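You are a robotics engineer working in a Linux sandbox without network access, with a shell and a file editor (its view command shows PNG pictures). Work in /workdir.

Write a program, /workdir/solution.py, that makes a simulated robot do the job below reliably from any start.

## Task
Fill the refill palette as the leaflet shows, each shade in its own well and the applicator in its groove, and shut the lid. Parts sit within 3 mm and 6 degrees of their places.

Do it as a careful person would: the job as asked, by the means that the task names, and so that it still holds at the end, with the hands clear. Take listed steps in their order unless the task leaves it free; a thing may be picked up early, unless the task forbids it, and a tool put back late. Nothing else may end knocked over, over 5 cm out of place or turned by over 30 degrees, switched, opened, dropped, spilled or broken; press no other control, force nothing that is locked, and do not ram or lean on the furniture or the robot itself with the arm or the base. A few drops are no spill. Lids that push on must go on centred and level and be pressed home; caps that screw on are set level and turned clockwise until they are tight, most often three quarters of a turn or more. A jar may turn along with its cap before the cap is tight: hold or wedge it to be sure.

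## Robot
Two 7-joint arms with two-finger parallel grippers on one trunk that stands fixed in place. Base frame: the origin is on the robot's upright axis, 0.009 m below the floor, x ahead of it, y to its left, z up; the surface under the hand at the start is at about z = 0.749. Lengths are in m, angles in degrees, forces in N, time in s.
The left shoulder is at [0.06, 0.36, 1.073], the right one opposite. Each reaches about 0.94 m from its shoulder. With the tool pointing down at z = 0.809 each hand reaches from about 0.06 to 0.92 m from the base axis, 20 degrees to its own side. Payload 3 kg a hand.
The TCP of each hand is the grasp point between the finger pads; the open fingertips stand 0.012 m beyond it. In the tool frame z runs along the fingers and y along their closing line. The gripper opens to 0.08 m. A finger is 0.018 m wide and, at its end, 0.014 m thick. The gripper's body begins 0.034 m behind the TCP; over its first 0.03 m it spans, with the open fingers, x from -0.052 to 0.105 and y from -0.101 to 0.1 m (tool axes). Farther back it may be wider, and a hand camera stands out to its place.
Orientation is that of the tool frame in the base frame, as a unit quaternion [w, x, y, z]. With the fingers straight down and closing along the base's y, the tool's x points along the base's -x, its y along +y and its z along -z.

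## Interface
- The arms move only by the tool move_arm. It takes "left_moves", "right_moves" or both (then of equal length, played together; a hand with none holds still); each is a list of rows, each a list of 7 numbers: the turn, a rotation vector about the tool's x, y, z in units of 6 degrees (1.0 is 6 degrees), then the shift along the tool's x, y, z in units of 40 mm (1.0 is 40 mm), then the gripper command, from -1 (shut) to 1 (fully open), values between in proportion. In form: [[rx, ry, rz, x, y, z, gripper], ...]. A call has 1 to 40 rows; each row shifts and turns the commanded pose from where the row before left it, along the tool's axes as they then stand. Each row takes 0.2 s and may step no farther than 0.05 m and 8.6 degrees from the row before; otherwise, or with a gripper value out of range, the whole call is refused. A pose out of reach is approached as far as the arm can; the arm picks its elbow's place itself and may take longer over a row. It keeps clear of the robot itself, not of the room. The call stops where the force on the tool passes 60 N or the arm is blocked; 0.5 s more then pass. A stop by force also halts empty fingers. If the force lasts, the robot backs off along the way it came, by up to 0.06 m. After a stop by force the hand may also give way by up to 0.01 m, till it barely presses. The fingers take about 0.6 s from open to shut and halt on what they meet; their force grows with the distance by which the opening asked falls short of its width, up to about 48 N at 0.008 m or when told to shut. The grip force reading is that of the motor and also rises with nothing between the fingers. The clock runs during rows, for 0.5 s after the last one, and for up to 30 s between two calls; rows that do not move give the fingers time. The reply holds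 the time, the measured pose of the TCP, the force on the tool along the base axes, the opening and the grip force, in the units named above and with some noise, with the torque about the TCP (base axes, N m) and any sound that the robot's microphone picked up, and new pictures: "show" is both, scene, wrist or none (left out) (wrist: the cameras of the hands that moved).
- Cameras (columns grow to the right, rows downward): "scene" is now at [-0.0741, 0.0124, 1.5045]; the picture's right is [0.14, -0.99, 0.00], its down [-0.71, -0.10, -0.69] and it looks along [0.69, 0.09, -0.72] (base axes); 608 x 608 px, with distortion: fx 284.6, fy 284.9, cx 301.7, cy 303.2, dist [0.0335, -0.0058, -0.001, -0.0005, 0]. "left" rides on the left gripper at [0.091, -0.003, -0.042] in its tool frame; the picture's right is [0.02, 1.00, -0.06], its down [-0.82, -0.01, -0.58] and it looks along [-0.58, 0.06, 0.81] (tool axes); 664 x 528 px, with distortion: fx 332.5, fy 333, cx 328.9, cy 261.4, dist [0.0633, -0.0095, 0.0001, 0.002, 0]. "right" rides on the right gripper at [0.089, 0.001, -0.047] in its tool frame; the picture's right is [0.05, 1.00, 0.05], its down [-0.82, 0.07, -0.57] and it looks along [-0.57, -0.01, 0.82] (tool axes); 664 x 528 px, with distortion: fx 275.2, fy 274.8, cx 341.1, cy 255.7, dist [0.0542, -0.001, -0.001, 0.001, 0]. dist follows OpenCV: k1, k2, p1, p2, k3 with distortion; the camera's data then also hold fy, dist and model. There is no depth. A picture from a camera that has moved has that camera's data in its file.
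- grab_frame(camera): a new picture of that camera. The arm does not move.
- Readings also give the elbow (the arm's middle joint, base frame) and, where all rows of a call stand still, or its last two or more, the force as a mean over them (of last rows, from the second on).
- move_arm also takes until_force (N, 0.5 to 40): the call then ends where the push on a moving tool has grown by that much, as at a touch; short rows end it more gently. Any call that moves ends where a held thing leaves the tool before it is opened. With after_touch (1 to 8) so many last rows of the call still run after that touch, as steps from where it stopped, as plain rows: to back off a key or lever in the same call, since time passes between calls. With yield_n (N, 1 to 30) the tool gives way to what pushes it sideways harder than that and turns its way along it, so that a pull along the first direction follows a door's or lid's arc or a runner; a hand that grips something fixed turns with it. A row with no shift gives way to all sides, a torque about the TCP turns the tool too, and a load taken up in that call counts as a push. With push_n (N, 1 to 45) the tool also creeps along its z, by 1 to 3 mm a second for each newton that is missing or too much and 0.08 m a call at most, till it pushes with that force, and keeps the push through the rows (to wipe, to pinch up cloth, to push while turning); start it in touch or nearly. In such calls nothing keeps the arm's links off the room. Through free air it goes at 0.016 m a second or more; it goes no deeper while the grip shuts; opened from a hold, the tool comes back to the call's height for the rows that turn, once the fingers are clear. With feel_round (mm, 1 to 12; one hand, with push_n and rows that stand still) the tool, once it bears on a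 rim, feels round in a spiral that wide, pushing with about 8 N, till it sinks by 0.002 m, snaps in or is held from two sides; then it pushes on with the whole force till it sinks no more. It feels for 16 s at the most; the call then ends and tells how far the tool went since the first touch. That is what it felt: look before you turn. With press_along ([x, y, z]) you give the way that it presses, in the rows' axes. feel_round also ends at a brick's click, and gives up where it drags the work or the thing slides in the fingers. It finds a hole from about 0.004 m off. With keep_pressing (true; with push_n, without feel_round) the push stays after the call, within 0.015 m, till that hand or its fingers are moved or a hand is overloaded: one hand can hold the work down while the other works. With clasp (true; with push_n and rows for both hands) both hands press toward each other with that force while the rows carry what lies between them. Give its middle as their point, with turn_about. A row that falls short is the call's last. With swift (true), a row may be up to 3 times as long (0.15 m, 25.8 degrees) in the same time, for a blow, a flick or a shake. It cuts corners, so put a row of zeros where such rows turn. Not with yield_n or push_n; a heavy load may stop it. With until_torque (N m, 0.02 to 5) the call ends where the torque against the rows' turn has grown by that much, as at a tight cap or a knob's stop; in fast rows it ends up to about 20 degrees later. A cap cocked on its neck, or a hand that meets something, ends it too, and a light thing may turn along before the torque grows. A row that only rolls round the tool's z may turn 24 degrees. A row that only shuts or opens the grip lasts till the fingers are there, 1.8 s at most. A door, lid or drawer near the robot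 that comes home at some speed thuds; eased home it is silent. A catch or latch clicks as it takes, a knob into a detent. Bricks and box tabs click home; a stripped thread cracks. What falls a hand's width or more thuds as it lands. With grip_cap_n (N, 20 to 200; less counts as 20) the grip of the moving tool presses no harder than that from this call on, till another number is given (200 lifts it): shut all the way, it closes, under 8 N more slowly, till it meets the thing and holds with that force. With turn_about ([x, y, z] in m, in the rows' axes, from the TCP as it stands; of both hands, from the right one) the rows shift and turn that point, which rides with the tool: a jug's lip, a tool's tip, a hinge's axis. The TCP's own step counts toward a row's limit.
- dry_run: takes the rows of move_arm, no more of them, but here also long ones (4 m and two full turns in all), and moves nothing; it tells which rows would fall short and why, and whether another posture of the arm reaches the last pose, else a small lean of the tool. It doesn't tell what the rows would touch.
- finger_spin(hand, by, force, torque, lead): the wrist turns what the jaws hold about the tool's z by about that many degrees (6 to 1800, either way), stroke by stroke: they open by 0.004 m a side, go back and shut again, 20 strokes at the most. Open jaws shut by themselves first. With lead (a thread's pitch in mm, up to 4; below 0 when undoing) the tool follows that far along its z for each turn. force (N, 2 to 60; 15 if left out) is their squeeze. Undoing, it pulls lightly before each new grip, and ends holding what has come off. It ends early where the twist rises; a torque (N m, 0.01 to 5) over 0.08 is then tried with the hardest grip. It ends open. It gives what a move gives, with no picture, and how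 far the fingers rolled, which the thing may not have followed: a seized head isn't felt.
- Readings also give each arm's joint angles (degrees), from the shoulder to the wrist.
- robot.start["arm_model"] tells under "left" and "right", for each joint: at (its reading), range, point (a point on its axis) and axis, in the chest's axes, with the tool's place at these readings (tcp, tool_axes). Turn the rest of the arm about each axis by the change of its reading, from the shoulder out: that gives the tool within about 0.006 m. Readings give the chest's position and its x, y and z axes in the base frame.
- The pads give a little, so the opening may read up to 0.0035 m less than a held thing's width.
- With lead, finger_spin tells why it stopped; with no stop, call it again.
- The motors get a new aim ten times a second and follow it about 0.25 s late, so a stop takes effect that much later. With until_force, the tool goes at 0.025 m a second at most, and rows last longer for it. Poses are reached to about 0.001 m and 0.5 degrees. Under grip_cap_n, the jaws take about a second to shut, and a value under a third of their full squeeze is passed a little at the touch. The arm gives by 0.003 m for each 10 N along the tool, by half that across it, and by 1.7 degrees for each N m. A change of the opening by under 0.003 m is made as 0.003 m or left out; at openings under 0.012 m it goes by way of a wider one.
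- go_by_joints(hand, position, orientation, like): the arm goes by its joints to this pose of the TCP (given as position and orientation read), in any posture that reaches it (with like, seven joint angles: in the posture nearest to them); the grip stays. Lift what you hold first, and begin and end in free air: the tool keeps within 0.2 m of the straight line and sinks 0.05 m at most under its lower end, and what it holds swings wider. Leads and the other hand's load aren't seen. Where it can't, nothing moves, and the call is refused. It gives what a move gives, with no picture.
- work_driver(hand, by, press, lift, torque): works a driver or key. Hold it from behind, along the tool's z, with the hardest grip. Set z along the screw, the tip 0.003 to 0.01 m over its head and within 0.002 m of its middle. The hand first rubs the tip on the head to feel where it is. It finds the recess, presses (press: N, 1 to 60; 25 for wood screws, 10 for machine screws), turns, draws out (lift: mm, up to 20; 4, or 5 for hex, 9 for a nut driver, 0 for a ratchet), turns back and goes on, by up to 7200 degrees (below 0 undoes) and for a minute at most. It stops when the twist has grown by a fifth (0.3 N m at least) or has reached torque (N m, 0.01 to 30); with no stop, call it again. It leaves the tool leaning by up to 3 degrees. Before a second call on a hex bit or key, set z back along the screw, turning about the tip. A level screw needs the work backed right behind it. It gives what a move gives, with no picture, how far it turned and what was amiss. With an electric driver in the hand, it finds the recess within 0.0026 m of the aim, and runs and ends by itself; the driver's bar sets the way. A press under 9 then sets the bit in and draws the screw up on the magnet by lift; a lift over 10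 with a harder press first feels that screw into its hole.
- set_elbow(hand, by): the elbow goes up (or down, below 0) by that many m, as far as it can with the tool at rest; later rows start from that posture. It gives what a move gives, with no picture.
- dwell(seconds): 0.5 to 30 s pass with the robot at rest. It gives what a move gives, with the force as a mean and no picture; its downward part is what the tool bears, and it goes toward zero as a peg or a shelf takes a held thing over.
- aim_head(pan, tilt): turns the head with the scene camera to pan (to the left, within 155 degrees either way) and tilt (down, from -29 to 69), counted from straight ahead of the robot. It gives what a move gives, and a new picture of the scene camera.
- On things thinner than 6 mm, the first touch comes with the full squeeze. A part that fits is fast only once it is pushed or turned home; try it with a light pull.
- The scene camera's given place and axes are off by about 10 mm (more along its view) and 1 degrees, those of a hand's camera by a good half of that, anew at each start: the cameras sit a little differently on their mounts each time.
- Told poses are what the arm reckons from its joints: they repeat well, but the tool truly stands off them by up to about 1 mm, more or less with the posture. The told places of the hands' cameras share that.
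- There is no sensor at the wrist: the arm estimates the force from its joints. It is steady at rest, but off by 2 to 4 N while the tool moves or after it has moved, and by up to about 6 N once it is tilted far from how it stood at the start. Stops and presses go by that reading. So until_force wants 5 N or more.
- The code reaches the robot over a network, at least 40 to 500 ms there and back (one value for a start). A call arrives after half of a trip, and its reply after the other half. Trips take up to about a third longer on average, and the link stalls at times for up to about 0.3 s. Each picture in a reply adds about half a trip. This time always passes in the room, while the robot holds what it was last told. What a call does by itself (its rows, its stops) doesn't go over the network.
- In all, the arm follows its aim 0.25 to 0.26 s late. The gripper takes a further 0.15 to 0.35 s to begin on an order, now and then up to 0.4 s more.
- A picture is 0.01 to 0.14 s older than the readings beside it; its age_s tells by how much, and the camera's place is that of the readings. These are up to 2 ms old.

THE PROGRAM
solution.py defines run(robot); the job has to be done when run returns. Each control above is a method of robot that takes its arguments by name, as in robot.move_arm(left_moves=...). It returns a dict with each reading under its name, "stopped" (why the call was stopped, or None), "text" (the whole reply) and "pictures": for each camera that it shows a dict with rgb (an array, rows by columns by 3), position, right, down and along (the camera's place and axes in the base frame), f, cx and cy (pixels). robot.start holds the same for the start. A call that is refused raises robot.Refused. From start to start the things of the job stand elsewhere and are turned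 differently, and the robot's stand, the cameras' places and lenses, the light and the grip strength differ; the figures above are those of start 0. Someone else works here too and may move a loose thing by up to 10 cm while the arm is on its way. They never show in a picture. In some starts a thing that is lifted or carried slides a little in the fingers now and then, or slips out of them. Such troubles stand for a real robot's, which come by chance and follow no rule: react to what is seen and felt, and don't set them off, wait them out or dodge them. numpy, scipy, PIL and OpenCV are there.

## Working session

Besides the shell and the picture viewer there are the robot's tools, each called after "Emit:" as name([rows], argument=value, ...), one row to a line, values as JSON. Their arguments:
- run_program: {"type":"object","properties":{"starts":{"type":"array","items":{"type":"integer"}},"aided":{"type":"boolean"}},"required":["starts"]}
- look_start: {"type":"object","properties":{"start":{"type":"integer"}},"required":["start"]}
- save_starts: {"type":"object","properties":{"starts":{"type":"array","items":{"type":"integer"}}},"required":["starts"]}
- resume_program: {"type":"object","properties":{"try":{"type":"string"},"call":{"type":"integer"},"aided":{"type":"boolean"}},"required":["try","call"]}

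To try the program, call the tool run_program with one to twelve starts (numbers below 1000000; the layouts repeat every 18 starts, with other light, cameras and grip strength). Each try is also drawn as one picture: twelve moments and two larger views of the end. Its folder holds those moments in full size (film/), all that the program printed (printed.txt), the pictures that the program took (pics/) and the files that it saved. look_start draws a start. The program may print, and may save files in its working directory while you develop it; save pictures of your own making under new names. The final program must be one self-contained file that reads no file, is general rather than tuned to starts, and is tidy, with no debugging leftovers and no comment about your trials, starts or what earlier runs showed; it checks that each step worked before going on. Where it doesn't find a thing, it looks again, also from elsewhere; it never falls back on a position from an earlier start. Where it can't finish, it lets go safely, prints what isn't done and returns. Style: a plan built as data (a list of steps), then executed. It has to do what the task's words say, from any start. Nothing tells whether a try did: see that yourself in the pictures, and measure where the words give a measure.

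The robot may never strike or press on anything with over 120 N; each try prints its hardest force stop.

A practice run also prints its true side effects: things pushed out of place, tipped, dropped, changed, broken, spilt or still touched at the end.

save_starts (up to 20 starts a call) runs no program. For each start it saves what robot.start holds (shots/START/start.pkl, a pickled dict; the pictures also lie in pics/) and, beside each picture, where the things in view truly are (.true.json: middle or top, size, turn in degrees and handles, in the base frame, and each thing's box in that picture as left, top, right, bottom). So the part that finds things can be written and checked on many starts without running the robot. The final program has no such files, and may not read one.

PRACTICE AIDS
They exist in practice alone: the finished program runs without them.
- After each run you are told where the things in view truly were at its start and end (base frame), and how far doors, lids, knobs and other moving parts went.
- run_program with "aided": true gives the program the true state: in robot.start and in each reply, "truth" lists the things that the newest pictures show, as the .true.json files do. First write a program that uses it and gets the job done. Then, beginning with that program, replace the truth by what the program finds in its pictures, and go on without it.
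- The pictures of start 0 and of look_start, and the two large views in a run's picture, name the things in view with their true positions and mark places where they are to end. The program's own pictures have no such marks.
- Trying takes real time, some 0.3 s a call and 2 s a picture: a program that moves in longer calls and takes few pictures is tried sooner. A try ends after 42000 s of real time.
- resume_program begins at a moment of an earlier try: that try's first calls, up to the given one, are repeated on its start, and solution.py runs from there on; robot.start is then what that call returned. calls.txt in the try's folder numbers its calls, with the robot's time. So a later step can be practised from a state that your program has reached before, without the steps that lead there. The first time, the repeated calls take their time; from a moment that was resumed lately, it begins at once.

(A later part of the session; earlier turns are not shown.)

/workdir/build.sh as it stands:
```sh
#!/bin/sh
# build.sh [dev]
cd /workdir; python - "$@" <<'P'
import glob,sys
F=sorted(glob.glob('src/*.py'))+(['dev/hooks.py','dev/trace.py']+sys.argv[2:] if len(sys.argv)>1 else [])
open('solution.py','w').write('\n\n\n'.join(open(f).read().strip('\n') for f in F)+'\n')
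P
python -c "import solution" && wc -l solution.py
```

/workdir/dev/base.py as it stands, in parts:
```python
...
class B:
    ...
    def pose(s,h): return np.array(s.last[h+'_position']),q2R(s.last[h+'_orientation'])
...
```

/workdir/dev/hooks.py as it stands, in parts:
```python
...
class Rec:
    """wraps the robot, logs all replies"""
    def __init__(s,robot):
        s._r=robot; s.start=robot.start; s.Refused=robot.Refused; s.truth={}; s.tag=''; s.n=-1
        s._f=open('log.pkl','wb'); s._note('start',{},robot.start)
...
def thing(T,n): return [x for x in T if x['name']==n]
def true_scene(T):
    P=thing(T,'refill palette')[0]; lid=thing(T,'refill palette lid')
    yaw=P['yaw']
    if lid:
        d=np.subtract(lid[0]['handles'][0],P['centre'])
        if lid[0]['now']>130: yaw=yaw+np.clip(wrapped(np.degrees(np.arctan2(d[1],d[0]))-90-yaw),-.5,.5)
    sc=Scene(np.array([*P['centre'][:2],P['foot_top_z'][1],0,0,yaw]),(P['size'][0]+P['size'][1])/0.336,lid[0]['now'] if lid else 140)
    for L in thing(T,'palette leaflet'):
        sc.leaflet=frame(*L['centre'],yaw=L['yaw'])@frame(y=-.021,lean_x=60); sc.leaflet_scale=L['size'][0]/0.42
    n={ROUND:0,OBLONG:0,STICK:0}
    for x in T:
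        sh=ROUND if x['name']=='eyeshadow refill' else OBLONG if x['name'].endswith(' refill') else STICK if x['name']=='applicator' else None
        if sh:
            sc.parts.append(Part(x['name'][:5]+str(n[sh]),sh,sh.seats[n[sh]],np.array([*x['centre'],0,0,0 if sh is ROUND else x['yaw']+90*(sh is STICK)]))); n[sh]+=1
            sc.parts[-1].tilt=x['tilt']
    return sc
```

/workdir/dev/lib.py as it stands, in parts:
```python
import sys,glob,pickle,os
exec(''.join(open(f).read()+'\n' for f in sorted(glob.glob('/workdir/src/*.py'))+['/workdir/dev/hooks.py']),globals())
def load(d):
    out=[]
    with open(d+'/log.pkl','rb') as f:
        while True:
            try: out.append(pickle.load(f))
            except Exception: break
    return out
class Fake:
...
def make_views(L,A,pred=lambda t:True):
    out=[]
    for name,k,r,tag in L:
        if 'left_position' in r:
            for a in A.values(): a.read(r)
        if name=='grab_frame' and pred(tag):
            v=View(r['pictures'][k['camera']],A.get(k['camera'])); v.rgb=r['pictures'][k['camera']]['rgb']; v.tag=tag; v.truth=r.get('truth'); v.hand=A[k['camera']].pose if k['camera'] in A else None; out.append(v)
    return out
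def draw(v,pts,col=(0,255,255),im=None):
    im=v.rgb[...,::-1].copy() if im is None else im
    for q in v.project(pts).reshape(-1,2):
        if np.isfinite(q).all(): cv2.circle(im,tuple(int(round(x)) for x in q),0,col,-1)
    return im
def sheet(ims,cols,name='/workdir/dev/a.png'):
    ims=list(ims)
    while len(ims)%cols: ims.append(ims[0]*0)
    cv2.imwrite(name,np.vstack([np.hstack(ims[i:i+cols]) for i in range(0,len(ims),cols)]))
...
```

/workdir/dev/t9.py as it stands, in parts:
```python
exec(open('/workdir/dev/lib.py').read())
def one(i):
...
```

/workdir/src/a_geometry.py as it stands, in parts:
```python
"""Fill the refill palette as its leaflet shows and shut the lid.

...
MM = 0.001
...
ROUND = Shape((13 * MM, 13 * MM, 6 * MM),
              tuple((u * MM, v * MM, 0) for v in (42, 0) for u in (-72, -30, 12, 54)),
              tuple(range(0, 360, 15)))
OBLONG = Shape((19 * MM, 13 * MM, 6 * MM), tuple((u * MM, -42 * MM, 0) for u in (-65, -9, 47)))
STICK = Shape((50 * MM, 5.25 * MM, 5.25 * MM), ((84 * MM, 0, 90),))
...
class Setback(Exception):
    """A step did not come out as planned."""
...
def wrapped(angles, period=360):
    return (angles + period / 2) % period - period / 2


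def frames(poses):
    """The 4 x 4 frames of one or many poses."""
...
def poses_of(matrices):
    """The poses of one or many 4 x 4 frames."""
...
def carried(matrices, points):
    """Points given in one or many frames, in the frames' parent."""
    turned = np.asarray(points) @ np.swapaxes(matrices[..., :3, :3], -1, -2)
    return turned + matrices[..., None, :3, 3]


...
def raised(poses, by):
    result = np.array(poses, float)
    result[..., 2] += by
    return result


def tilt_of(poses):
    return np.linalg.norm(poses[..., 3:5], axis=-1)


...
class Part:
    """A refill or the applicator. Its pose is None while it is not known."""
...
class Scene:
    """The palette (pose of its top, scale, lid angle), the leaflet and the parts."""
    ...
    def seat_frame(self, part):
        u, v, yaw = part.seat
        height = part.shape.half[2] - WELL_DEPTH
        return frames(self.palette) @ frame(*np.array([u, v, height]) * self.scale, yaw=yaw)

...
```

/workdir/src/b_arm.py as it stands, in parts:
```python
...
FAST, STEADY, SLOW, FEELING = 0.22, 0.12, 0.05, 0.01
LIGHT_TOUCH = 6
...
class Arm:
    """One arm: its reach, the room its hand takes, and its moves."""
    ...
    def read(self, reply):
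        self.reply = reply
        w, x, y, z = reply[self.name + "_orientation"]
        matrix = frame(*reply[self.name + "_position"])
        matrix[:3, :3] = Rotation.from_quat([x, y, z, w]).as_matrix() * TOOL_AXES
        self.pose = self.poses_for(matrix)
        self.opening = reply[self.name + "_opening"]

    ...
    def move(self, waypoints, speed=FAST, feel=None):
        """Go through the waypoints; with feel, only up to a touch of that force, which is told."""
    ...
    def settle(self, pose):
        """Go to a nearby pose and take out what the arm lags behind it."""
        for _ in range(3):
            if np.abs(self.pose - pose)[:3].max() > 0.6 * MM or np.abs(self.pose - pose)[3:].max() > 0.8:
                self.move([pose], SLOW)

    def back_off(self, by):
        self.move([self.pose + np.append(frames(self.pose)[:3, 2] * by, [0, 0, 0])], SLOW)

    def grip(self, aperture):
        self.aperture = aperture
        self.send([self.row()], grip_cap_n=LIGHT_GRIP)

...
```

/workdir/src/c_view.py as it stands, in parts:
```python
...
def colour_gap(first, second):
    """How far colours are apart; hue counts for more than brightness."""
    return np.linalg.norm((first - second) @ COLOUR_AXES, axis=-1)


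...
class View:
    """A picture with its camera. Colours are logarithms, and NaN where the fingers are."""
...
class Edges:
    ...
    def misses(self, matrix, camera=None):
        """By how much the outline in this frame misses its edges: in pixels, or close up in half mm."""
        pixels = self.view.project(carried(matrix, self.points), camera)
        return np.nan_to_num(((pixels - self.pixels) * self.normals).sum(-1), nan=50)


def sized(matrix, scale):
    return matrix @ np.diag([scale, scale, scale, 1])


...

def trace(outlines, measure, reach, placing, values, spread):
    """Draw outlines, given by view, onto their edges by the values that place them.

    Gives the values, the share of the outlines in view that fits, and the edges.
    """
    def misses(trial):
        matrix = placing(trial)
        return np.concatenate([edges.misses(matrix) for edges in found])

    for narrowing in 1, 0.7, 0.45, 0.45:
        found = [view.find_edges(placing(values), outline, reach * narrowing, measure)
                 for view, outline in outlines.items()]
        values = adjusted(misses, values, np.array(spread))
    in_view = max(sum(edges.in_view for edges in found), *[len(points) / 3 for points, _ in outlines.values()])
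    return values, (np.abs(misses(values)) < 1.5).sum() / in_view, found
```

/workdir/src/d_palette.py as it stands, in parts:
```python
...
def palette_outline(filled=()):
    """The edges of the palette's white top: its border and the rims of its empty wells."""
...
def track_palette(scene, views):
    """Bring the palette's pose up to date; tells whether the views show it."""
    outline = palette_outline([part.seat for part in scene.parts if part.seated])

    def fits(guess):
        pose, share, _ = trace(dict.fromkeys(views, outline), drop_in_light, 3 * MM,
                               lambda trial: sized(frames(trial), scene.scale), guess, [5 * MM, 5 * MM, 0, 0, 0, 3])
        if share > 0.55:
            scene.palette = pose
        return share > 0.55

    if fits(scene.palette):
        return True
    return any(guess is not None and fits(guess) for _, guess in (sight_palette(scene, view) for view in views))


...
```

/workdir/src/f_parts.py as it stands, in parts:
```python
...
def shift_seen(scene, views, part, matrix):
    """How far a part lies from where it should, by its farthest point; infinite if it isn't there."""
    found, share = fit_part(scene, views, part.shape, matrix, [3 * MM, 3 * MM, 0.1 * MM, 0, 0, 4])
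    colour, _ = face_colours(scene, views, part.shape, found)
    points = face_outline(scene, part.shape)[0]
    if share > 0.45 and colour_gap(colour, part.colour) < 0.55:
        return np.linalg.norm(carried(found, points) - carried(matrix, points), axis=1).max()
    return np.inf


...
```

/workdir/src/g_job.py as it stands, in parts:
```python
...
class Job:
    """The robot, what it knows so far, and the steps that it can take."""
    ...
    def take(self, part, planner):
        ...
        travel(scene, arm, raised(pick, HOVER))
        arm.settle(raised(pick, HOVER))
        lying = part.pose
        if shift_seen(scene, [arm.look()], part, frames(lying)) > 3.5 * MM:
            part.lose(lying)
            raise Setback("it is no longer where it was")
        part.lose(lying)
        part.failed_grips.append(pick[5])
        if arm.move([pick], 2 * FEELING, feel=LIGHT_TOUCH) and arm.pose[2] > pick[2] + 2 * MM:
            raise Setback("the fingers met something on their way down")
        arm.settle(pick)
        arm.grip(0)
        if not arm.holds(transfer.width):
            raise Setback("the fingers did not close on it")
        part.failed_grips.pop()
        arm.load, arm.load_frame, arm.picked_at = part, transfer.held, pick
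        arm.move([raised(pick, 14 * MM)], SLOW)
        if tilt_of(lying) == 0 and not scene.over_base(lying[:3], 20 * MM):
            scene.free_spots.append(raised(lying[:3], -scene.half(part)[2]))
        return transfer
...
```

```bash
cd /workdir; cat runs/014_start6/trace.txt | cut -c1-110
```

```text
STEP find things call 0 cpu 0
  leaflet 0.47
  leaflet 0.73
STEP calibrate hand left call 9 cpu 9
  calib 0.99 3 [646.2  24.1 757.    0.    0.  268.6] 0.94
  lid 141.00
  calib 0.89 5 [645.7  24.5 757.    0.    0.  268.7] 0.95
  touch [ 0.8 -0.9 15.4]
  calib 0.94 5 [646.2  24.5 746.6   0.    0.  268.3] 0.95
STEP calibrate hand right call 23 cpu 10
  calib 1.00 3 [647.   24.7 746.6   0.    0.  269.6] 0.94
  calib 0.95 5 [647.5  24.2 746.6   0.    0.  268.6] 0.94
STEP read leaflet call 34 cpu 11
  leaflet 0.77
  leaflet 0.88
  leaflet 0.88
  leaflet 0.67
STEP find parts call 42 cpu 14
STEP seat eyeshadow 8 call 60 cpu 30
  measure [701.4 327.1   5.7   0.    0.   -0. ] 1.00
  shift 1.16 1.00 0.40
  took left 0.15 [ 0.  0. -0.] -1.35
  held [-0.8 -0.2  0.8] 1.00
  track True 0.63 [647.1  23.1 268.3]
  track True 0.59 [647.2  21.9 268.5]
  shift 1.30 1.00 0.33
STEP seat eyeshadow 1 call 83 cpu 33
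  measure [598.6 276.2  11.9   0.    0.   -0. ] 1.00
  shift 1.26 1.00 0.35
  took left 0.11 [ 0.  0. -0.] -1.15
  held [ 2.5  0.1 -0.8] 1.00
  track True 0.61 [647.8  22.6 268.6]
  track True 0.61 [647.2  22.9 268.8]
  shift 0.39 1.00 0.26
STEP seat eyeshadow 7 call 102 cpu 35
  measure [774.8 225.5  11.7   0.    0.   -0. ] 1.00
  shift 0.86 1.00 0.43
  took left 0.16 [  0.   0. -45.] -1.15
  held [ 2.8  0.1 -0.7] 1.00
  track True 0.55 [645.4  22.5 268.7]
  track True 0.61 [642.9  23.  268.2]
  shift 2.05 1.00 0.38
  measure [643.2  11.4  11.8   0.    0.   -0. ] 1.00
  track True 0.75 [643.2  22.9 268. ]
STEP seat eyeshadow 2 call 125 cpu 38
  measure [725.9 209.6  12.2   0.    0.   -0. ] 1.00
  shift 0.28 1.00 0.45
  took left 3.80 [  0.   0. -30.] -1.35
  held [ 0.6  0.1 -1.3] 1.00
  track False 0.55 [643.2  22.9 268. ]
  track True 1.00 [643.8  23.5 268.3]
  lid 140.00
  held [-0.1 -0.1 -0.3] 1.00
  track False 0.50 [643.8  23.5 268.3]
  track True 1.00 [643.6  23.4 268.2]
  lid 140.00
  held [ 0.  -0.1  0.1] 1.00
  track True 0.58 [642.9  24.  268.3]
  track True 0.56 [641.7  23.6 268.8]
  shift 2.07 1.00 0.45
  measure [682.5  49.9  12.    0.    0.   -0. ] 1.00
  track True 0.76 [642.3  22.5 268.5]
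STEP seat eyeshadow 5 call 162 cpu 42
  measure [ 633.6 -128.7   11.8    0.     0.    -0. ] 0.86
  shift 0.76 0.86 0.54
  took left 0.08 [  0.   0. -30.] -1.35
  held [ 0.7  0.1 -1.1] 1.00
  track True 0.58 [642.3  24.  268.7]
  track True 0.61 [642.2  23.7 268.7]
  shift 1.26 0.49 0.43
STEP seat eyeshadow 4 call 182 cpu 45
  measure [ 680.2 -194.    11.5    0.     0.    -0. ] 1.00
  shift 0.57 1.00 0.18
  took right 0.17 [ 0.  0. -0.] -1.35
  held [ 0.4  0.  -0.1] 1.00
  track True 0.67 [643.1  23.2 268.7]
  track True 0.79 [643.   23.4 268.7]
  shift 0.13 1.00 0.20
STEP seat eyeshadow 3 call 202 cpu 47
  measure [ 605.1 -195.3   11.9    0.     0.    -0. ] 1.00
  shift 0.45 1.00 0.24
  took right 4.09 [ 0.  0. -0.] -1.15
  held [ 0.2 -0.1  0.8] 1.00
  track True 0.72 [642.5  23.8 268.9]
  track True 0.78 [643.   24.1 268.8]
  shift 0.28 1.00 0.36
STEP seat eyeshadow 6 call 222 cpu 50
  measure [ 634.1 -233.7   11.5    0.     0.    -0. ] 1.00
  shift 1.42 1.00 0.30
  took right 0.02 [ 0.  0. 45.] -0.95
  held [ 0.9  0.  -0. ] 1.00
  track True 0.80 [643.3  23.9 268.8]
  track True 0.88 [643.   23.5 268.9]
  shift 1.16 1.00 0.47
STEP seat oblong refill 3 call 239 cpu 52
  measure [758.9 284.3  16.1   3.4 -15.2  65.7] 0.75
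  shift 1.84 0.54 0.28
  took left 0.76 [  3.4 -15.2 -24.3] -0.53
  held [-0.6 -0.   0.3] 0.39
  track True 0.58 [642.7  22.4 268.7]
  touch [1.4 0.2 6.5]
  track True 0.65 [644.4  21.5 269.2]
  shift 0.97 0.76 0.19
STEP seat oblong refill 1 call 260 cpu 53
  measure [678.7 187.2  11.8   0.    0.  120.3] 0.96
  shift 1.17 1.00 0.40
  took left 0.63 [ 0.   0.  30.3] -0.53
  held [ 3.7  0.2 -0.9] 1.00
  track False 0.48 [644.4  21.5 269.2]
  track True 0.98 [644.   22.8 269.3]
  lid 139.50
  held [-0.3 -0.  -0. ] 1.00
  track True 0.58 [644.6  20.8 269.1]
  track True 0.58 [644.1  21.8 269.4]
  shift 1.15 1.00 0.29
STEP seat oblong refill 2 call 286 cpu 55
  measure [ 716.7 -129.    11.7    0.     0.   132.4] 1.00
  shift 0.25 1.00 0.29
  took right 3.30 [ 0.   0.  42.4] -0.53
  held [ 1.   0.  -0.2] 1.00
  track True 0.82 [644.9  23.5 269.6]
  track True 0.87 [645.1  23.9 269.3]
  shift 1.14 1.00 0.24
STEP seat applicator call 308 cpu 56
  measure [ 744.1 -282.6   10.9    0.     0.    57.7] 0.63
  shift 1.47 0.56 0.26
  took right 3.64 [ 0.   0.  57.7] -0.87
  held [ 0.7  0.1 -0.5] 0.56
  track True 0.61 [643.8  23.5 269.3]
  track True 0.91 [643.8  23.3 269.2]
  shift 0.49 0.85 0.53
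STEP check filling call 327 cpu 57
  track True 0.91 [644.3  23.9 269.2]
  lid 139.50
  shift 0.79 1.00 0.18
  shift 1.02 1.00 0.14
  shift 1.51 0.97 0.18
  shift 1.55 1.00 0.09
  shift 0.38 0.84 0.16
  shift 1.09 0.64 0.23
  shift 0.87 0.87 0.15
  shift 1.83 0.64 0.25
  shift 0.36 0.82 0.19
  shift 1.29 0.85 0.16
  shift 0.96 0.93 0.16
  shift 1.86 0.77 0.04
STEP swing lid 10 call 332 cpu 59
  track True 0.91 [644.1  24.1 269.2]
  lid 139.50
  track True 0.97 [640.5  24.2 269.3]
  lid 105.00
  track True 0.87 [640.3  24.4 269.5]
  lid 43.50
  track True 0.79 [640.6  24.9 269.8]
  lid 10.00
STEP press lid call 380 cpu 60
  touch [ 0.8 -0.8 14.4]
  touch [ 0.6  0.9 14.7]
STEP park call 387 cpu 61
```

View /workdir/runs/014_start6/film.png

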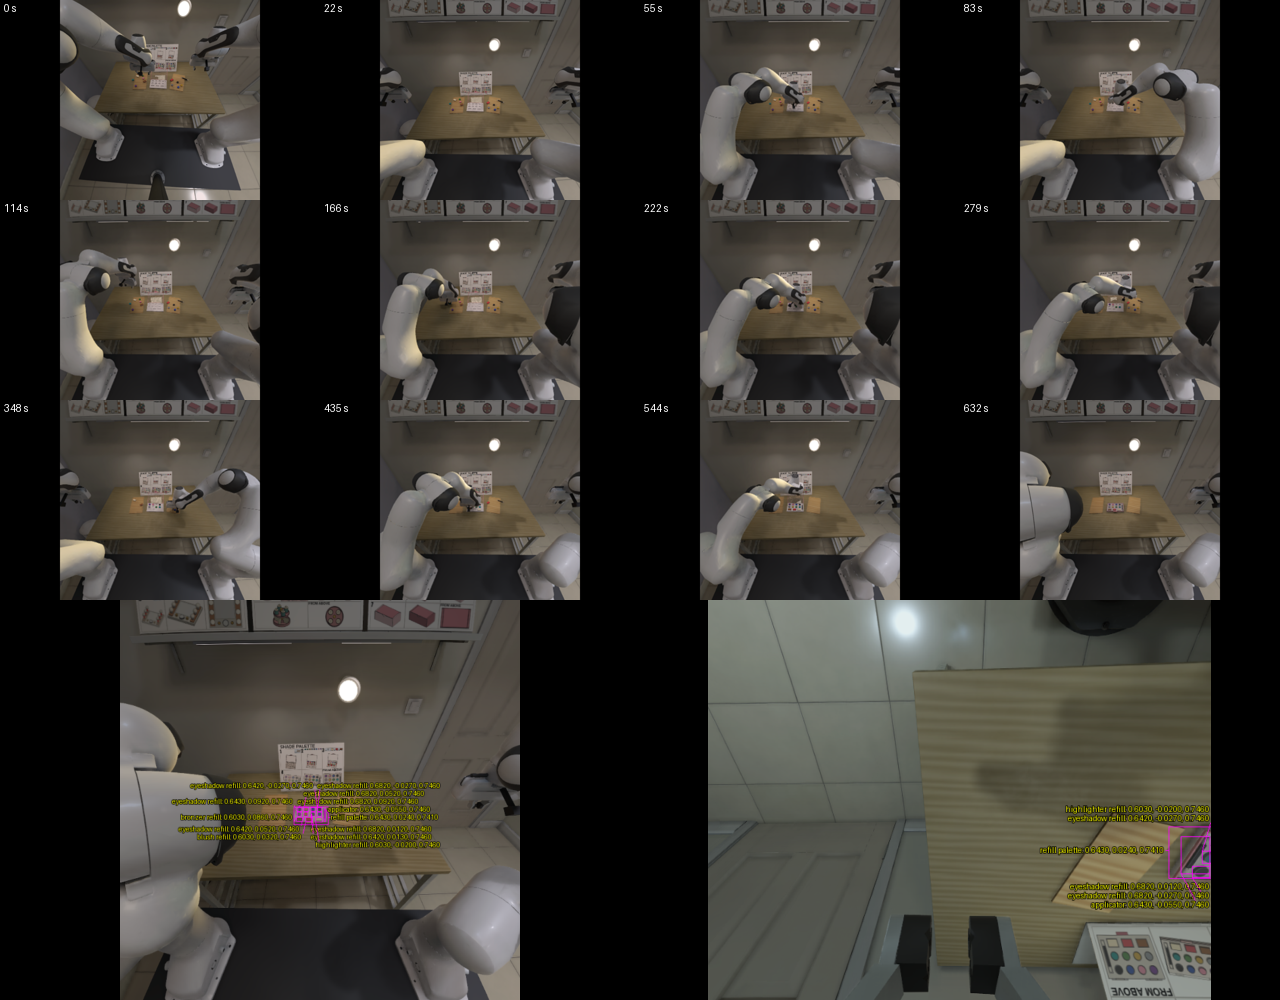

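```bash
cd /workdir && ls runs/014_start6; du -sh runs/014_start6; df -h . | tail -1; cat > dev/q.py <<'P'
exec(open('/workdir/dev/lib.py').read())
L=load('runs/014_start6')
last={}
for n,(name,k,r,tag) in enumerate(L):
    for x in r.get('truth',[]):
        if x['name'] in('refill palette','shade board'):
            key=x['name']+str(x['centre'][1]>0.1); v=np.r_[np.array(x['centre'][:2])*1e3,x['yaw']]
            if key not in last or np.abs(v-last[key]).max()>.5: print(n,tag,key,v.round(1)); last[key]=v
print(L[62][2].get('truth',L[63][2].get('truth'))[0])
print([ (n,r['text'][r['text'].find('heard'):][:30]) for n,(_,_,r,_) in enumerate(L) if 'heard' in r.get('text','')])
P
python dev/q.py
```

```text
calls.txt
film
film.png
log.pkl
pics
printed.txt
solution.py
state.pkl
trace.txt
165M	runs/014_start6
/dev/vda        252G  3.2G   79G   4% /
0  refill paletteFalse [646.  25. -92.]
0  shade boardTrue [692. 234. -88.]
0  shade boardFalse [ 695. -197. -103.]
22 calibrate hand left refill paletteFalse [647.  24. -92.]
73 seat eyeshadow 8 shade boardTrue [692. 240. -88.]
74 seat eyeshadow 8 shade boardTrue [690. 241. -87.]
80 seat eyeshadow 8 refill paletteFalse [647.  23. -92.]
99 seat eyeshadow 1 refill paletteFalse [647.  23. -91.]
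118 seat eyeshadow 7 refill paletteFalse [644.  24. -92.]
119 seat eyeshadow 7 refill paletteFalse [644.  23. -92.]
155 seat eyeshadow 2 refill paletteFalse [643.  24. -91.]
199 seat eyeshadow 4 refill paletteFalse [642.  24. -91.]
220 seat eyeshadow 3 refill paletteFalse [643.  24. -91.]
236 seat eyeshadow 6 refill paletteFalse [642.  24. -91.]
237 seat eyeshadow 6 refill paletteFalse [642.  23. -91.]
257 seat oblong refill 3 refill paletteFalse [644.  23. -91.]
283 seat oblong refill 1 refill paletteFalse [644.  22. -91.]
305 seat oblong refill 2 refill paletteFalse [644.  23. -91.]
345 swing lid 10 refill paletteFalse [641.  23. -91.]
346 swing lid 10 refill paletteFalse [641.  24. -91.]
374 swing lid 10 refill paletteFalse [641.  25. -90.]
375 swing lid 10 refill paletteFalse [641.  24. -90.]
383 press lid refill paletteFalse [642.  24. -90.]
386 press lid refill paletteFalse [643.  24. -90.]
{'name': 'refill palette', 'centre': [0.647, 0.024, 0.741], 'size': [0.188, 0.128, 0.011], 'yaw': -92.0, 'tilt': 0, 'foot_top_z': [0.735, 0.746]}
[(384, 'heard: click')]
```

```bash
cd /workdir && cat > dev/calls.py <<'P'
exec(open('/workdir/dev/lib.py').read())
d=sorted(glob.glob('runs/'+sys.argv[1]+'*'))[-1]; L=load(d); A={n:Arm(Fake(L[0][2]),n) for n in('left','right')}
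a,b=int(sys.argv[2]),int(sys.argv[3])
for n,(name,k,r,tag) in enumerate(L):
    if 'left_position' in r:
        for x in A.values(): x.read(r)
    if a<=n<=b:
        h='left' if 'left_moves' in k or k.get('camera')=='left' or k.get('hand')=='left' else 'right'
        if name=='grab_frame': print(n,'look',k['camera']); continue
        o={q:v for q,v in k.items() if not q.endswith('moves')}
        near=sorted([x for x in r.get('truth',[]) if 'refill'==x['name'][-6:] or x['name']=='applicator'],key=lambda x:np.linalg.norm(x['centre']-A[h].pose[:3]))[:1]
        print(n,h[0],len(k.get(h+'_moves',[])),*o.values(),np.array2string(A[h].pose*[1e3,1e3,1e3,1,1,1],precision=1),'op%.1f'%(A[h].opening*1e3),'F',np.round(r[h+'_contact_force']).astype(int),(r['stopped'] or '')[:40],*[(np.round(np.array(x['centre'])*1e3).astype(int).tolist(),x['tilt']) for x in near], np.round(r[h+'_joint angles']).astype(int) if len(sys.argv)>4 else '')
P
cat > dev/pics.py <<'P'
exec(open('/workdir/dev/lib.py').read())
d=sorted(glob.glob('runs/'+sys.argv[1]+'*'))[-1]; L=load(d); ims=[]
s=float(sys.argv[3])
for n in map(int,sys.argv[4:]):
    im=list(L[n][2]['pictures'].values())[0]['rgb'][...,::-1]; im=cv2.resize(im,(int(664*s),int(528*s)),interpolation=cv2.INTER_AREA); cv2.putText(im,str(n),(3,14),0,.5,(0,255,255)); ims.append(im)
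sheet(ims,int(sys.argv[2]))
P
python dev/calls.py 014 66 82; python dev/pics.py 014 3 0.6 69 78 82
```

```text
66 l 1 20 [744.1 294.7 820.2   0.    0.1  -0. ] op38.5 F [0 2 0]  ([763, 281, 746], 0) 
67 l 3 [700.9 327.  786.8  -0.1  -0.    0. ] op38.5 F [0 0 0]  ([701, 328, 741], 0) 
68 look left
69 l 9 6 [702.5 326.7 753.3   0.3   0.1  -0. ] op38.3 F [0 4 2]  ([701, 328, 741], 0) 
70 l 1 [702.4 326.8 753.   -0.3  -0.5   0. ] op38.5 F [1 2 4]  ([701, 328, 741], 0) 
71 l 1 [702.3 326.8 753.1  -0.1  -0.1   0.2] op38.5 F [2 0 7]  ([701, 328, 741], 0) 
72 l 1 [702.4 326.9 753.   -0.1   0.   -0.1] op38.5 F [ 4  0 10]  ([701, 328, 741], 0) 
73 l 1 20 [701.7 326.5 752.9   0.    0.1  -0. ] op23.1 F [ 0  0 11]  ([701, 326, 741], 0) 
74 l 2 [698.9 328.4 759.8   0.2   0.3  -0.3] op23.1 F [-1  2 -1]  ([698, 328, 748], 0) 
75 l 9 [613.1 150.9 767.1   0.3   0.2  -0.7] op23.1 F [-1  1  0]  ([613, 151, 755], 0) 
76 l 8 [645.8 -26.6 778.2  -0.1  -0.2  -1.1] op23.1 F [-1  0 -1]  ([645, -27, 766], 0) 
77 look left
78 l 1 [646.6 -27.6 767.8  -0.1  -0.7  -1.7] op23.1 F [ 0  0 -1]  ([646, -28, 756], 1) 
79 l 1 [646.4 -27.4 769.1  -0.1  -0.7  -1.7] op23.1 F [ 1  1 -1]  ([646, -28, 757], 1) 
80 l 5 6 [645.9 -28.2 759.4   0.3  -1.3  -1.7] op23.1 F [ 0 -1 -1]  ([646, -28, 747], 1) 
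81 l 1 20 [646.  -28.2 759.5   0.3  -1.3  -1.7] op27.9 F [ 0 -1 -1]  ([646, -28, 746], 0) 
82 l 4 [645.6 -28.1 795.2   0.3  -1.3  -1.7] op27.9 F [ 0  0 -2]  ([646, -28, 746], 0) Traceback (most recent call last):
  File "/workdir/dev/pics.py", line 5, in <module>
    im=list(L[n][2]['pictures'].values())[0]['rgb'][...,::-1]; im=cv2.resize(im,(int(664*s),int(528*s)),interpolation=cv2.INTER_AREA); cv2.putText(im,str(n),(3,14),0,.5,(0,255,255)); ims.append(im)
       ~~~~~~~~~~~~~~~~~~~~~~~~~~~~~~~~~~^^^
IndexError: list index out of range
```

```bash
cd /workdir && cat >> dev/lib.py <<'P'
def rundir(p): return sorted(glob.glob('/workdir/runs/'+p+'*'))[-1]
def states(d):
    out=[]
    with open(d+'/state.pkl','rb') as f:
        while True:
            try: out.append(pickle.load(f))
            except Exception: break
    return out
def restore(L,S,n):
    """job as it was at the begin of the step that holds call n; arms as at call n"""
    st=[s for s in S if s['n']<n][-1]; job=Job(Fake(L[0][2])); vars(job).update(st['job'])
    import copy; st=copy.deepcopy(st)
    if st['scene']:
        job.scene=Scene(**{k:v for k,v in st['scene'].items() if k in Scene.__dataclass_fields__})
        job.scene.parts=[Part(shape=sh,**{k:v for k,v in p.items() if k in Part.__dataclass_fields__}) for p,sh in zip(st['parts'],[ROUND]*8+[OBLONG]*3+[STICK])]
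    for a,d in zip(job.arms,st['arms']): vars(a).update(d)
    read_at(L,job,n); job.step=st['step']
    return job
def read_at(L,job,n):
    r=[x[2] for x in L[:n+1] if 'left_position' in x[2]][-1]
    for a in job.arms: a.read(r)
def view_at(L,job,n):
    read_at(L,job,n); cam,p=list(L[n][2]['pictures'].items())[0]
    a={'left':job.arms[0],'right':job.arms[1]}.get(cam); v=View(p,a); v.rgb=p['rgb']; v.truth=L[n][2].get('truth'); v.hand=a and a.pose; v.n=n; return v
def looks(L,a,b): return [n for n in range(a,min(b+1,len(L))) if L[n][0]=='grab_frame']
P
cat > dev/q.py <<'P'
exec(open('/workdir/dev/lib.py').read())
d=rundir('014'); L=load(d); S=states(d); ims=[]
for n in 77,looks(L,182,202)[3]:
    job=restore(L,S,n); v=view_at(L,job,n); sc=job.scene
    outline = palette_outline([part.seat for part in sc.parts if part.seated])
    pose,share,(e,)=trace({v:outline}, drop_in_light, 3 * MM,lambda trial: sized(frames(trial), sc.scale), sc.palette, [5 * MM, 5 * MM, 0, 0, 0, 3])
    p2,s2,_=trace({v:outline}, drop_in_light, 3 * MM,lambda trial: sized(frames(trial), sc.scale), sc.palette, [5 * MM, 5 * MM, 5*MM, 2, 2, 3])
    print(share,s2,(p2-pose)*[1e3,1e3,1e3,1,1,1],v.arm.mount*[1e3,1e3,1e3,1,1,1],sc.scale)
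    im=draw(v,carried(sized(frames(pose),sc.scale),outline[0]),(0,0,255))
    for q in e.pixels: cv2.circle(im,tuple(int(round(x)) for x in q),1,(0,255,0),-1)
    ims.append(im)
sheet(ims,2)
print([s['scene']['scale'] for s in S[1:5]])
P
python dev/q.py
```

```text
0.6280487804878049 0.7267080745341615 [-0.0696  0.0211  0.5142  0.1642 -0.4869  0.1252] [-5.2977 -0.0264 -4.1162 -0.0393  0.7211  0.224 ] 0.9403259230663786
0.11434977578475337 0.11434977578475337 [-0.2293 -0.1971 -0.4596 -0.3855  0.256   0.2633] [-3.2249 -1.5812  0.5688  0.2396 -0.0765 -0.3308] 0.9403259230663786
[0.92, np.float64(0.9472846487562544), np.float64(0.9403259230663786), np.float64(0.9403259230663786)]
```

View /workdir/dev/a.png

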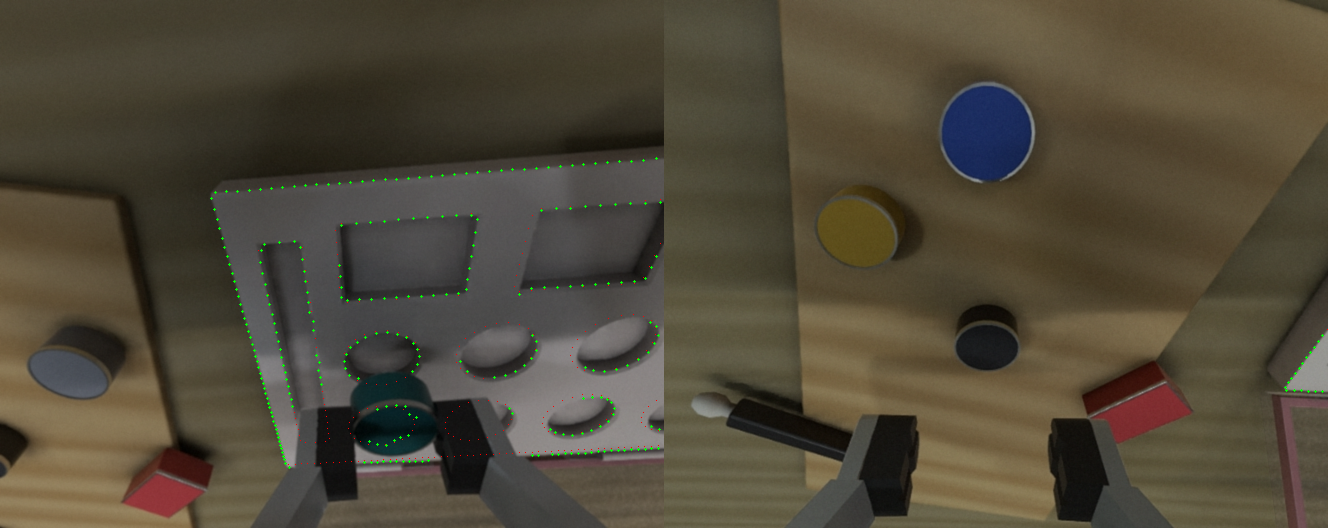

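```bash
cd /workdir && python - <<'P'
import re
def sub(f,a,b,n=1):
    s=open(f).read(); assert s.count(a)>=1,(f,a); open(f,'w').write(s.replace(a,b) if n==0 else s.replace(a,b,n))
open('dev/ed.py','w').write('''def sub(f,a,b):
    import glob
    f=glob.glob('/workdir/src/'+f+'*')[0] if len(f)==1 else f
    s=open(f).read(); assert s.count(a)==1,(f,s.count(a),a); open(f,'w').write(s.replace(a,b))
def between(f,a,b,new):
    import glob
    f=glob.glob('/workdir/src/'+f+'*')[0] if len(f)==1 else f
    s=open(f).read(); assert s.count(a)==1,(f,s.count(a),a); i=s.index(a); j=s.index(b,i+1) if b else len(s); open(f,'w').write(s[:i]+new+s[j:])
''')
exec(open('dev/ed.py').read())
sub('c',"def trace(outlines, measure, reach, placing, values, spread):","def trace(outlines, measure, reach, placing, values, spread, tolerance=1.5):")
sub('c',"(np.abs(misses(values)) < 1.5).sum() / in_view","(np.abs(misses(values)) < tolerance).sum() / in_view")
between('d',"    def fits(guess):","    if fits(scene.palette)",'''    def fits(guess):
        pose, share, _ = trace(dict.fromkeys(views, outline), drop_in_light, 3 * MM,
                               lambda trial: sized(frames(trial), scene.scale),
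                               guess, [5 * MM, 5 * MM, 0, 0, 0, 3], tolerance=2.5)
        if share > 0.6:
            scene.palette = pose
        return share > 0.6

''')
between('g',"        if arm.move([pick], 2 * FEELING","        arm.grip(0)",'''        if arm.move([raised(pick, -1.5 * MM)], 2 * FEELING, feel=LIGHT_TOUCH):
            short = max(arm.pose[2] + MM - pick[2], 0)
            if short > 4 * MM:
                raise Setback("the fingers met something on their way down")
            transfer.held = np.linalg.inv(frames(raised(pick, short))) @ frames(pick) @ transfer.held
            pick = raised(pick, short)
            arm.back_off(3 * MM)
        arm.settle(pick)
''')
sub('f',"colour_gap(colour, part.colour) < 0.55:","colour_gap(colour, part.colour) < 0.75:")
P
cat > dev/trace.py <<'P'
# ---- dev tracing
_TF=[]; _S={}
def say(*a,flag=False):
    if not _TF: _TF.append(open('trace.txt','w'))
    print('!' if flag else ' ',_S['R'].n,*[np.array2string(x,precision=1,suppress_small=True) if isinstance(x,np.ndarray) else '%.2f'%x if isinstance(x,(float,np.floating)) else x for x in a],file=_TF[0],flush=True)
def _wrap(name,f):
    o=globals()[name]
    def g(*a,**k):
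        r=o(*a,**k)
        try: f(r,*a)
        except Exception as e: say('hook',name,repr(e),flag=True)
        return r
    globals()[name]=g
_K=np.array([1e3,1e3,1e3,1,1,1])
def _now(): return _S['R'].last
def _perr(pose,shape):
    T=[x for x in _now() if (x['name']=='eyeshadow refill' if shape is ROUND else x['name']=='applicator' if shape is STICK else x['name'].endswith(' refill') and x['name'][0]!='e')]
    if not T: return np.zeros(5)
    x=min(T,key=lambda x:np.linalg.norm(x['centre']-pose[:3]))
    return np.r_[(pose[:3]-x['centre'])*1e3,0 if shape is ROUND else wrapped(pose[5]-x['yaw']-90*(shape is STICK),180),tilt_of(pose)-x['tilt']]
def _palerr(sc):
    T=thing(_now(),'refill palette')
    return np.r_[(sc.palette[:2]-T[0]['centre'][:2])*1e3,(sc.palette[2]-T[0]['foot_top_z'][1])*1e3,wrapped(sc.palette[5]-T[0]['yaw'])] if T else np.zeros(4)
def _liderr(a):
    T=thing(_now(),'refill palette lid'); return a-T[0]['now'] if T and a is not None else 0.
def _big(e,lim): return bool((np.abs(e)>lim).any())
_wrap('trace',lambda r,*a:_S.update(share=r[1],val=r[0]))
_wrap('face_colours',lambda r,*a:_S.update(col=r[0]))
_wrap('track_palette',lambda r,sc,v:say('track',r,_S['share'],_palerr(sc),flag=not r or _big(_palerr(sc),2)))
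_wrap('calibrate',lambda r,sc,a,s:say('calib',r,len(s),_palerr(sc),sc.scale,flag=r<.8))
_wrap('lid_angle',lambda r,*a:say('lid',r,_liderr(r),flag=r is None or abs(_liderr(r))>1.6))
_wrap('trace_leaflet',lambda r,*a:say('leaflet',_S['share']))
_wrap('measure_part',lambda r,sc,v,sh,*a:say('measure',raised(r[0],-sc.table)*_K,r[1],_perr(r[0],sh),flag=r[1]<.6 or _big(_perr(r[0],sh),[2.5,2.5,2,4,6])))
_wrap('shift_seen',lambda r,sc,v,p,m:say('shift',p,r*1e3,_S['share'],colour_gap(_S['col'],p.colour),flag=r>2.5e-3))
_wrap('fit_held',lambda r,sc,v,sh,hand,*a:say('held',_S['val'][:2]*1e3,r[1],_perr(poses_of(hand@r[0]),sh),flag=r[1]<.45 or _big(_perr(poses_of(hand@r[0]),sh),[2,2,2.5,4,6])))
def dump_state(job,step):
    sc=job.scene
    return dict(n=job.robot.n,step=str(step),job={k:v for k,v in vars(job).items() if k not in('robot','arms','scene')},
      scene=sc and {k:v for k,v in vars(sc).items() if k!='parts'},parts=sc and [{k:v for k,v in vars(p).items() if k!='shape'} for p in sc.parts],
      arms=[{k:getattr(a,k) for k in('mount','white','aperture','camera','body')} for a in job.arms])
_attempt=attempt
def attempt(job,step):
    job.robot.tag=str(step); say('STEP',step,'cpu',int(_time.process_time()))
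    if 'f' not in _S: _S['f']=open('state.pkl','wb')
    _pk.dump(dump_state(job,step),_S['f']); _S['f'].flush()
    r=_attempt(job,step)
    if not r: say('FAILED',step,flag=True)
    return r
_take=Job.take
def _t(s,p,pl):
    t=_take(s,p,pl); say('took',t.arm,t.cost,t.pick[3:],(t.arm.opening-t.width)*1e3); return t
Job.take=_t
_move=Arm.move
def _m(s,w,speed=FAST,feel=None):
    r=_move(s,w,speed,feel)
    if r: say('touch',_S['R'].tag,(s.pose-w[-1])[:3]*1e3,flag=_S['R'].tag[:2]=='se')
    return r
Arm.move=_m
_run=run
def run(robot):
    robot=_S['R']=Rec(robot); _run(robot); robot.grab_frame(camera='scene')
P
python - <<'P'
exec(open('/workdir/dev/ed.py').read())
sub('/workdir/dev/hooks.py',"s.tag=''; s.n=-1","s.tag=''; s.n=-1; s.last=[]")
sub('/workdir/dev/hooks.py',"            new={}\n","            new={}; s.last=r['truth']\n")
P
cat > dev/sum.py <<'P'
exec(open('/workdir/dev/lib.py').read())
for d in sum([sorted(glob.glob('runs/'+a+'*')) for a in sys.argv[1:]],[]):
    L=load(d); T=L[-1][2].get('truth'); out=[]
    res=''
    if T and thing(T,'refill palette'):
        ts=true_scene(T); bad=[]
        for p in ts.parts:
            o=poses_of(np.linalg.inv(ts.seat_frame(p))@frames(p.pose))
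            if np.linalg.norm(o[:3])>2.5e-3 or p.tilt>3: bad.append((p.name,(o[:3]*1e3).round().tolist(),p.tilt))
        res=f'{len(ts.parts)} parts, bad {bad}'
    last={}; fmax=0
    for n,(name,k,r,tag) in enumerate(L):
        for x in r.get('truth',[]):
            if not(x['name'].endswith(' refill') or x['name'] in('applicator','refill palette lid')):
                v=np.r_[np.array(x['centre'][:2])*1e3,x.get('yaw',0)]; c=last.setdefault(x['name'],[]); j=[i for i,w in enumerate(c) if np.abs(v-w)[:2].max()<130]
                if not j: c.append(v); continue
                e=v-c[j[0]]; e[2]=wrapped(e[2]); c[j[0]]=v
                if np.abs(e).max()>3.5: out.append((n,f"moved {x['name']} {e.round()} in {tag}"))
        if 'heard' in r.get('text','') and not tag.startswith('press'): out.append((n,r['text'][r['text'].find('heard'):][:30]))
        if 'left_contact_force' in r and 'push_n' not in k:
            f=max(np.linalg.norm(r[h+'_contact_force']) for h in('left','right'))
            if f>13: out.append((n,f'force {f:.0f} in {tag}'))
    out+=[(int(l.split()[1]),' '.join(l.split()[2:])) for l in open(d+'/trace.txt') if l[0]=='!']
    print('==',d[5:],len(L),'calls',res,'click' if any('click' in r.get('text','') and t.startswith('press') for _,_,r,t in L) else 'NO CLICK')
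    for n,l in sorted(out,key=lambda o:o[0])[:int(os.environ.get('N',14))]: print('  ',n,l[:130])
    if len(out)>int(os.environ.get('N',14)): print('   ...',len(out))
    del L
P
python dev/sum.py 014; ./build.sh dev
```

```text
== 014_start6 390 calls 12 parts, bad [] click
   73 moved shade board [0. 6. 0.] in seat eyeshadow 8
1723 solution.py
```

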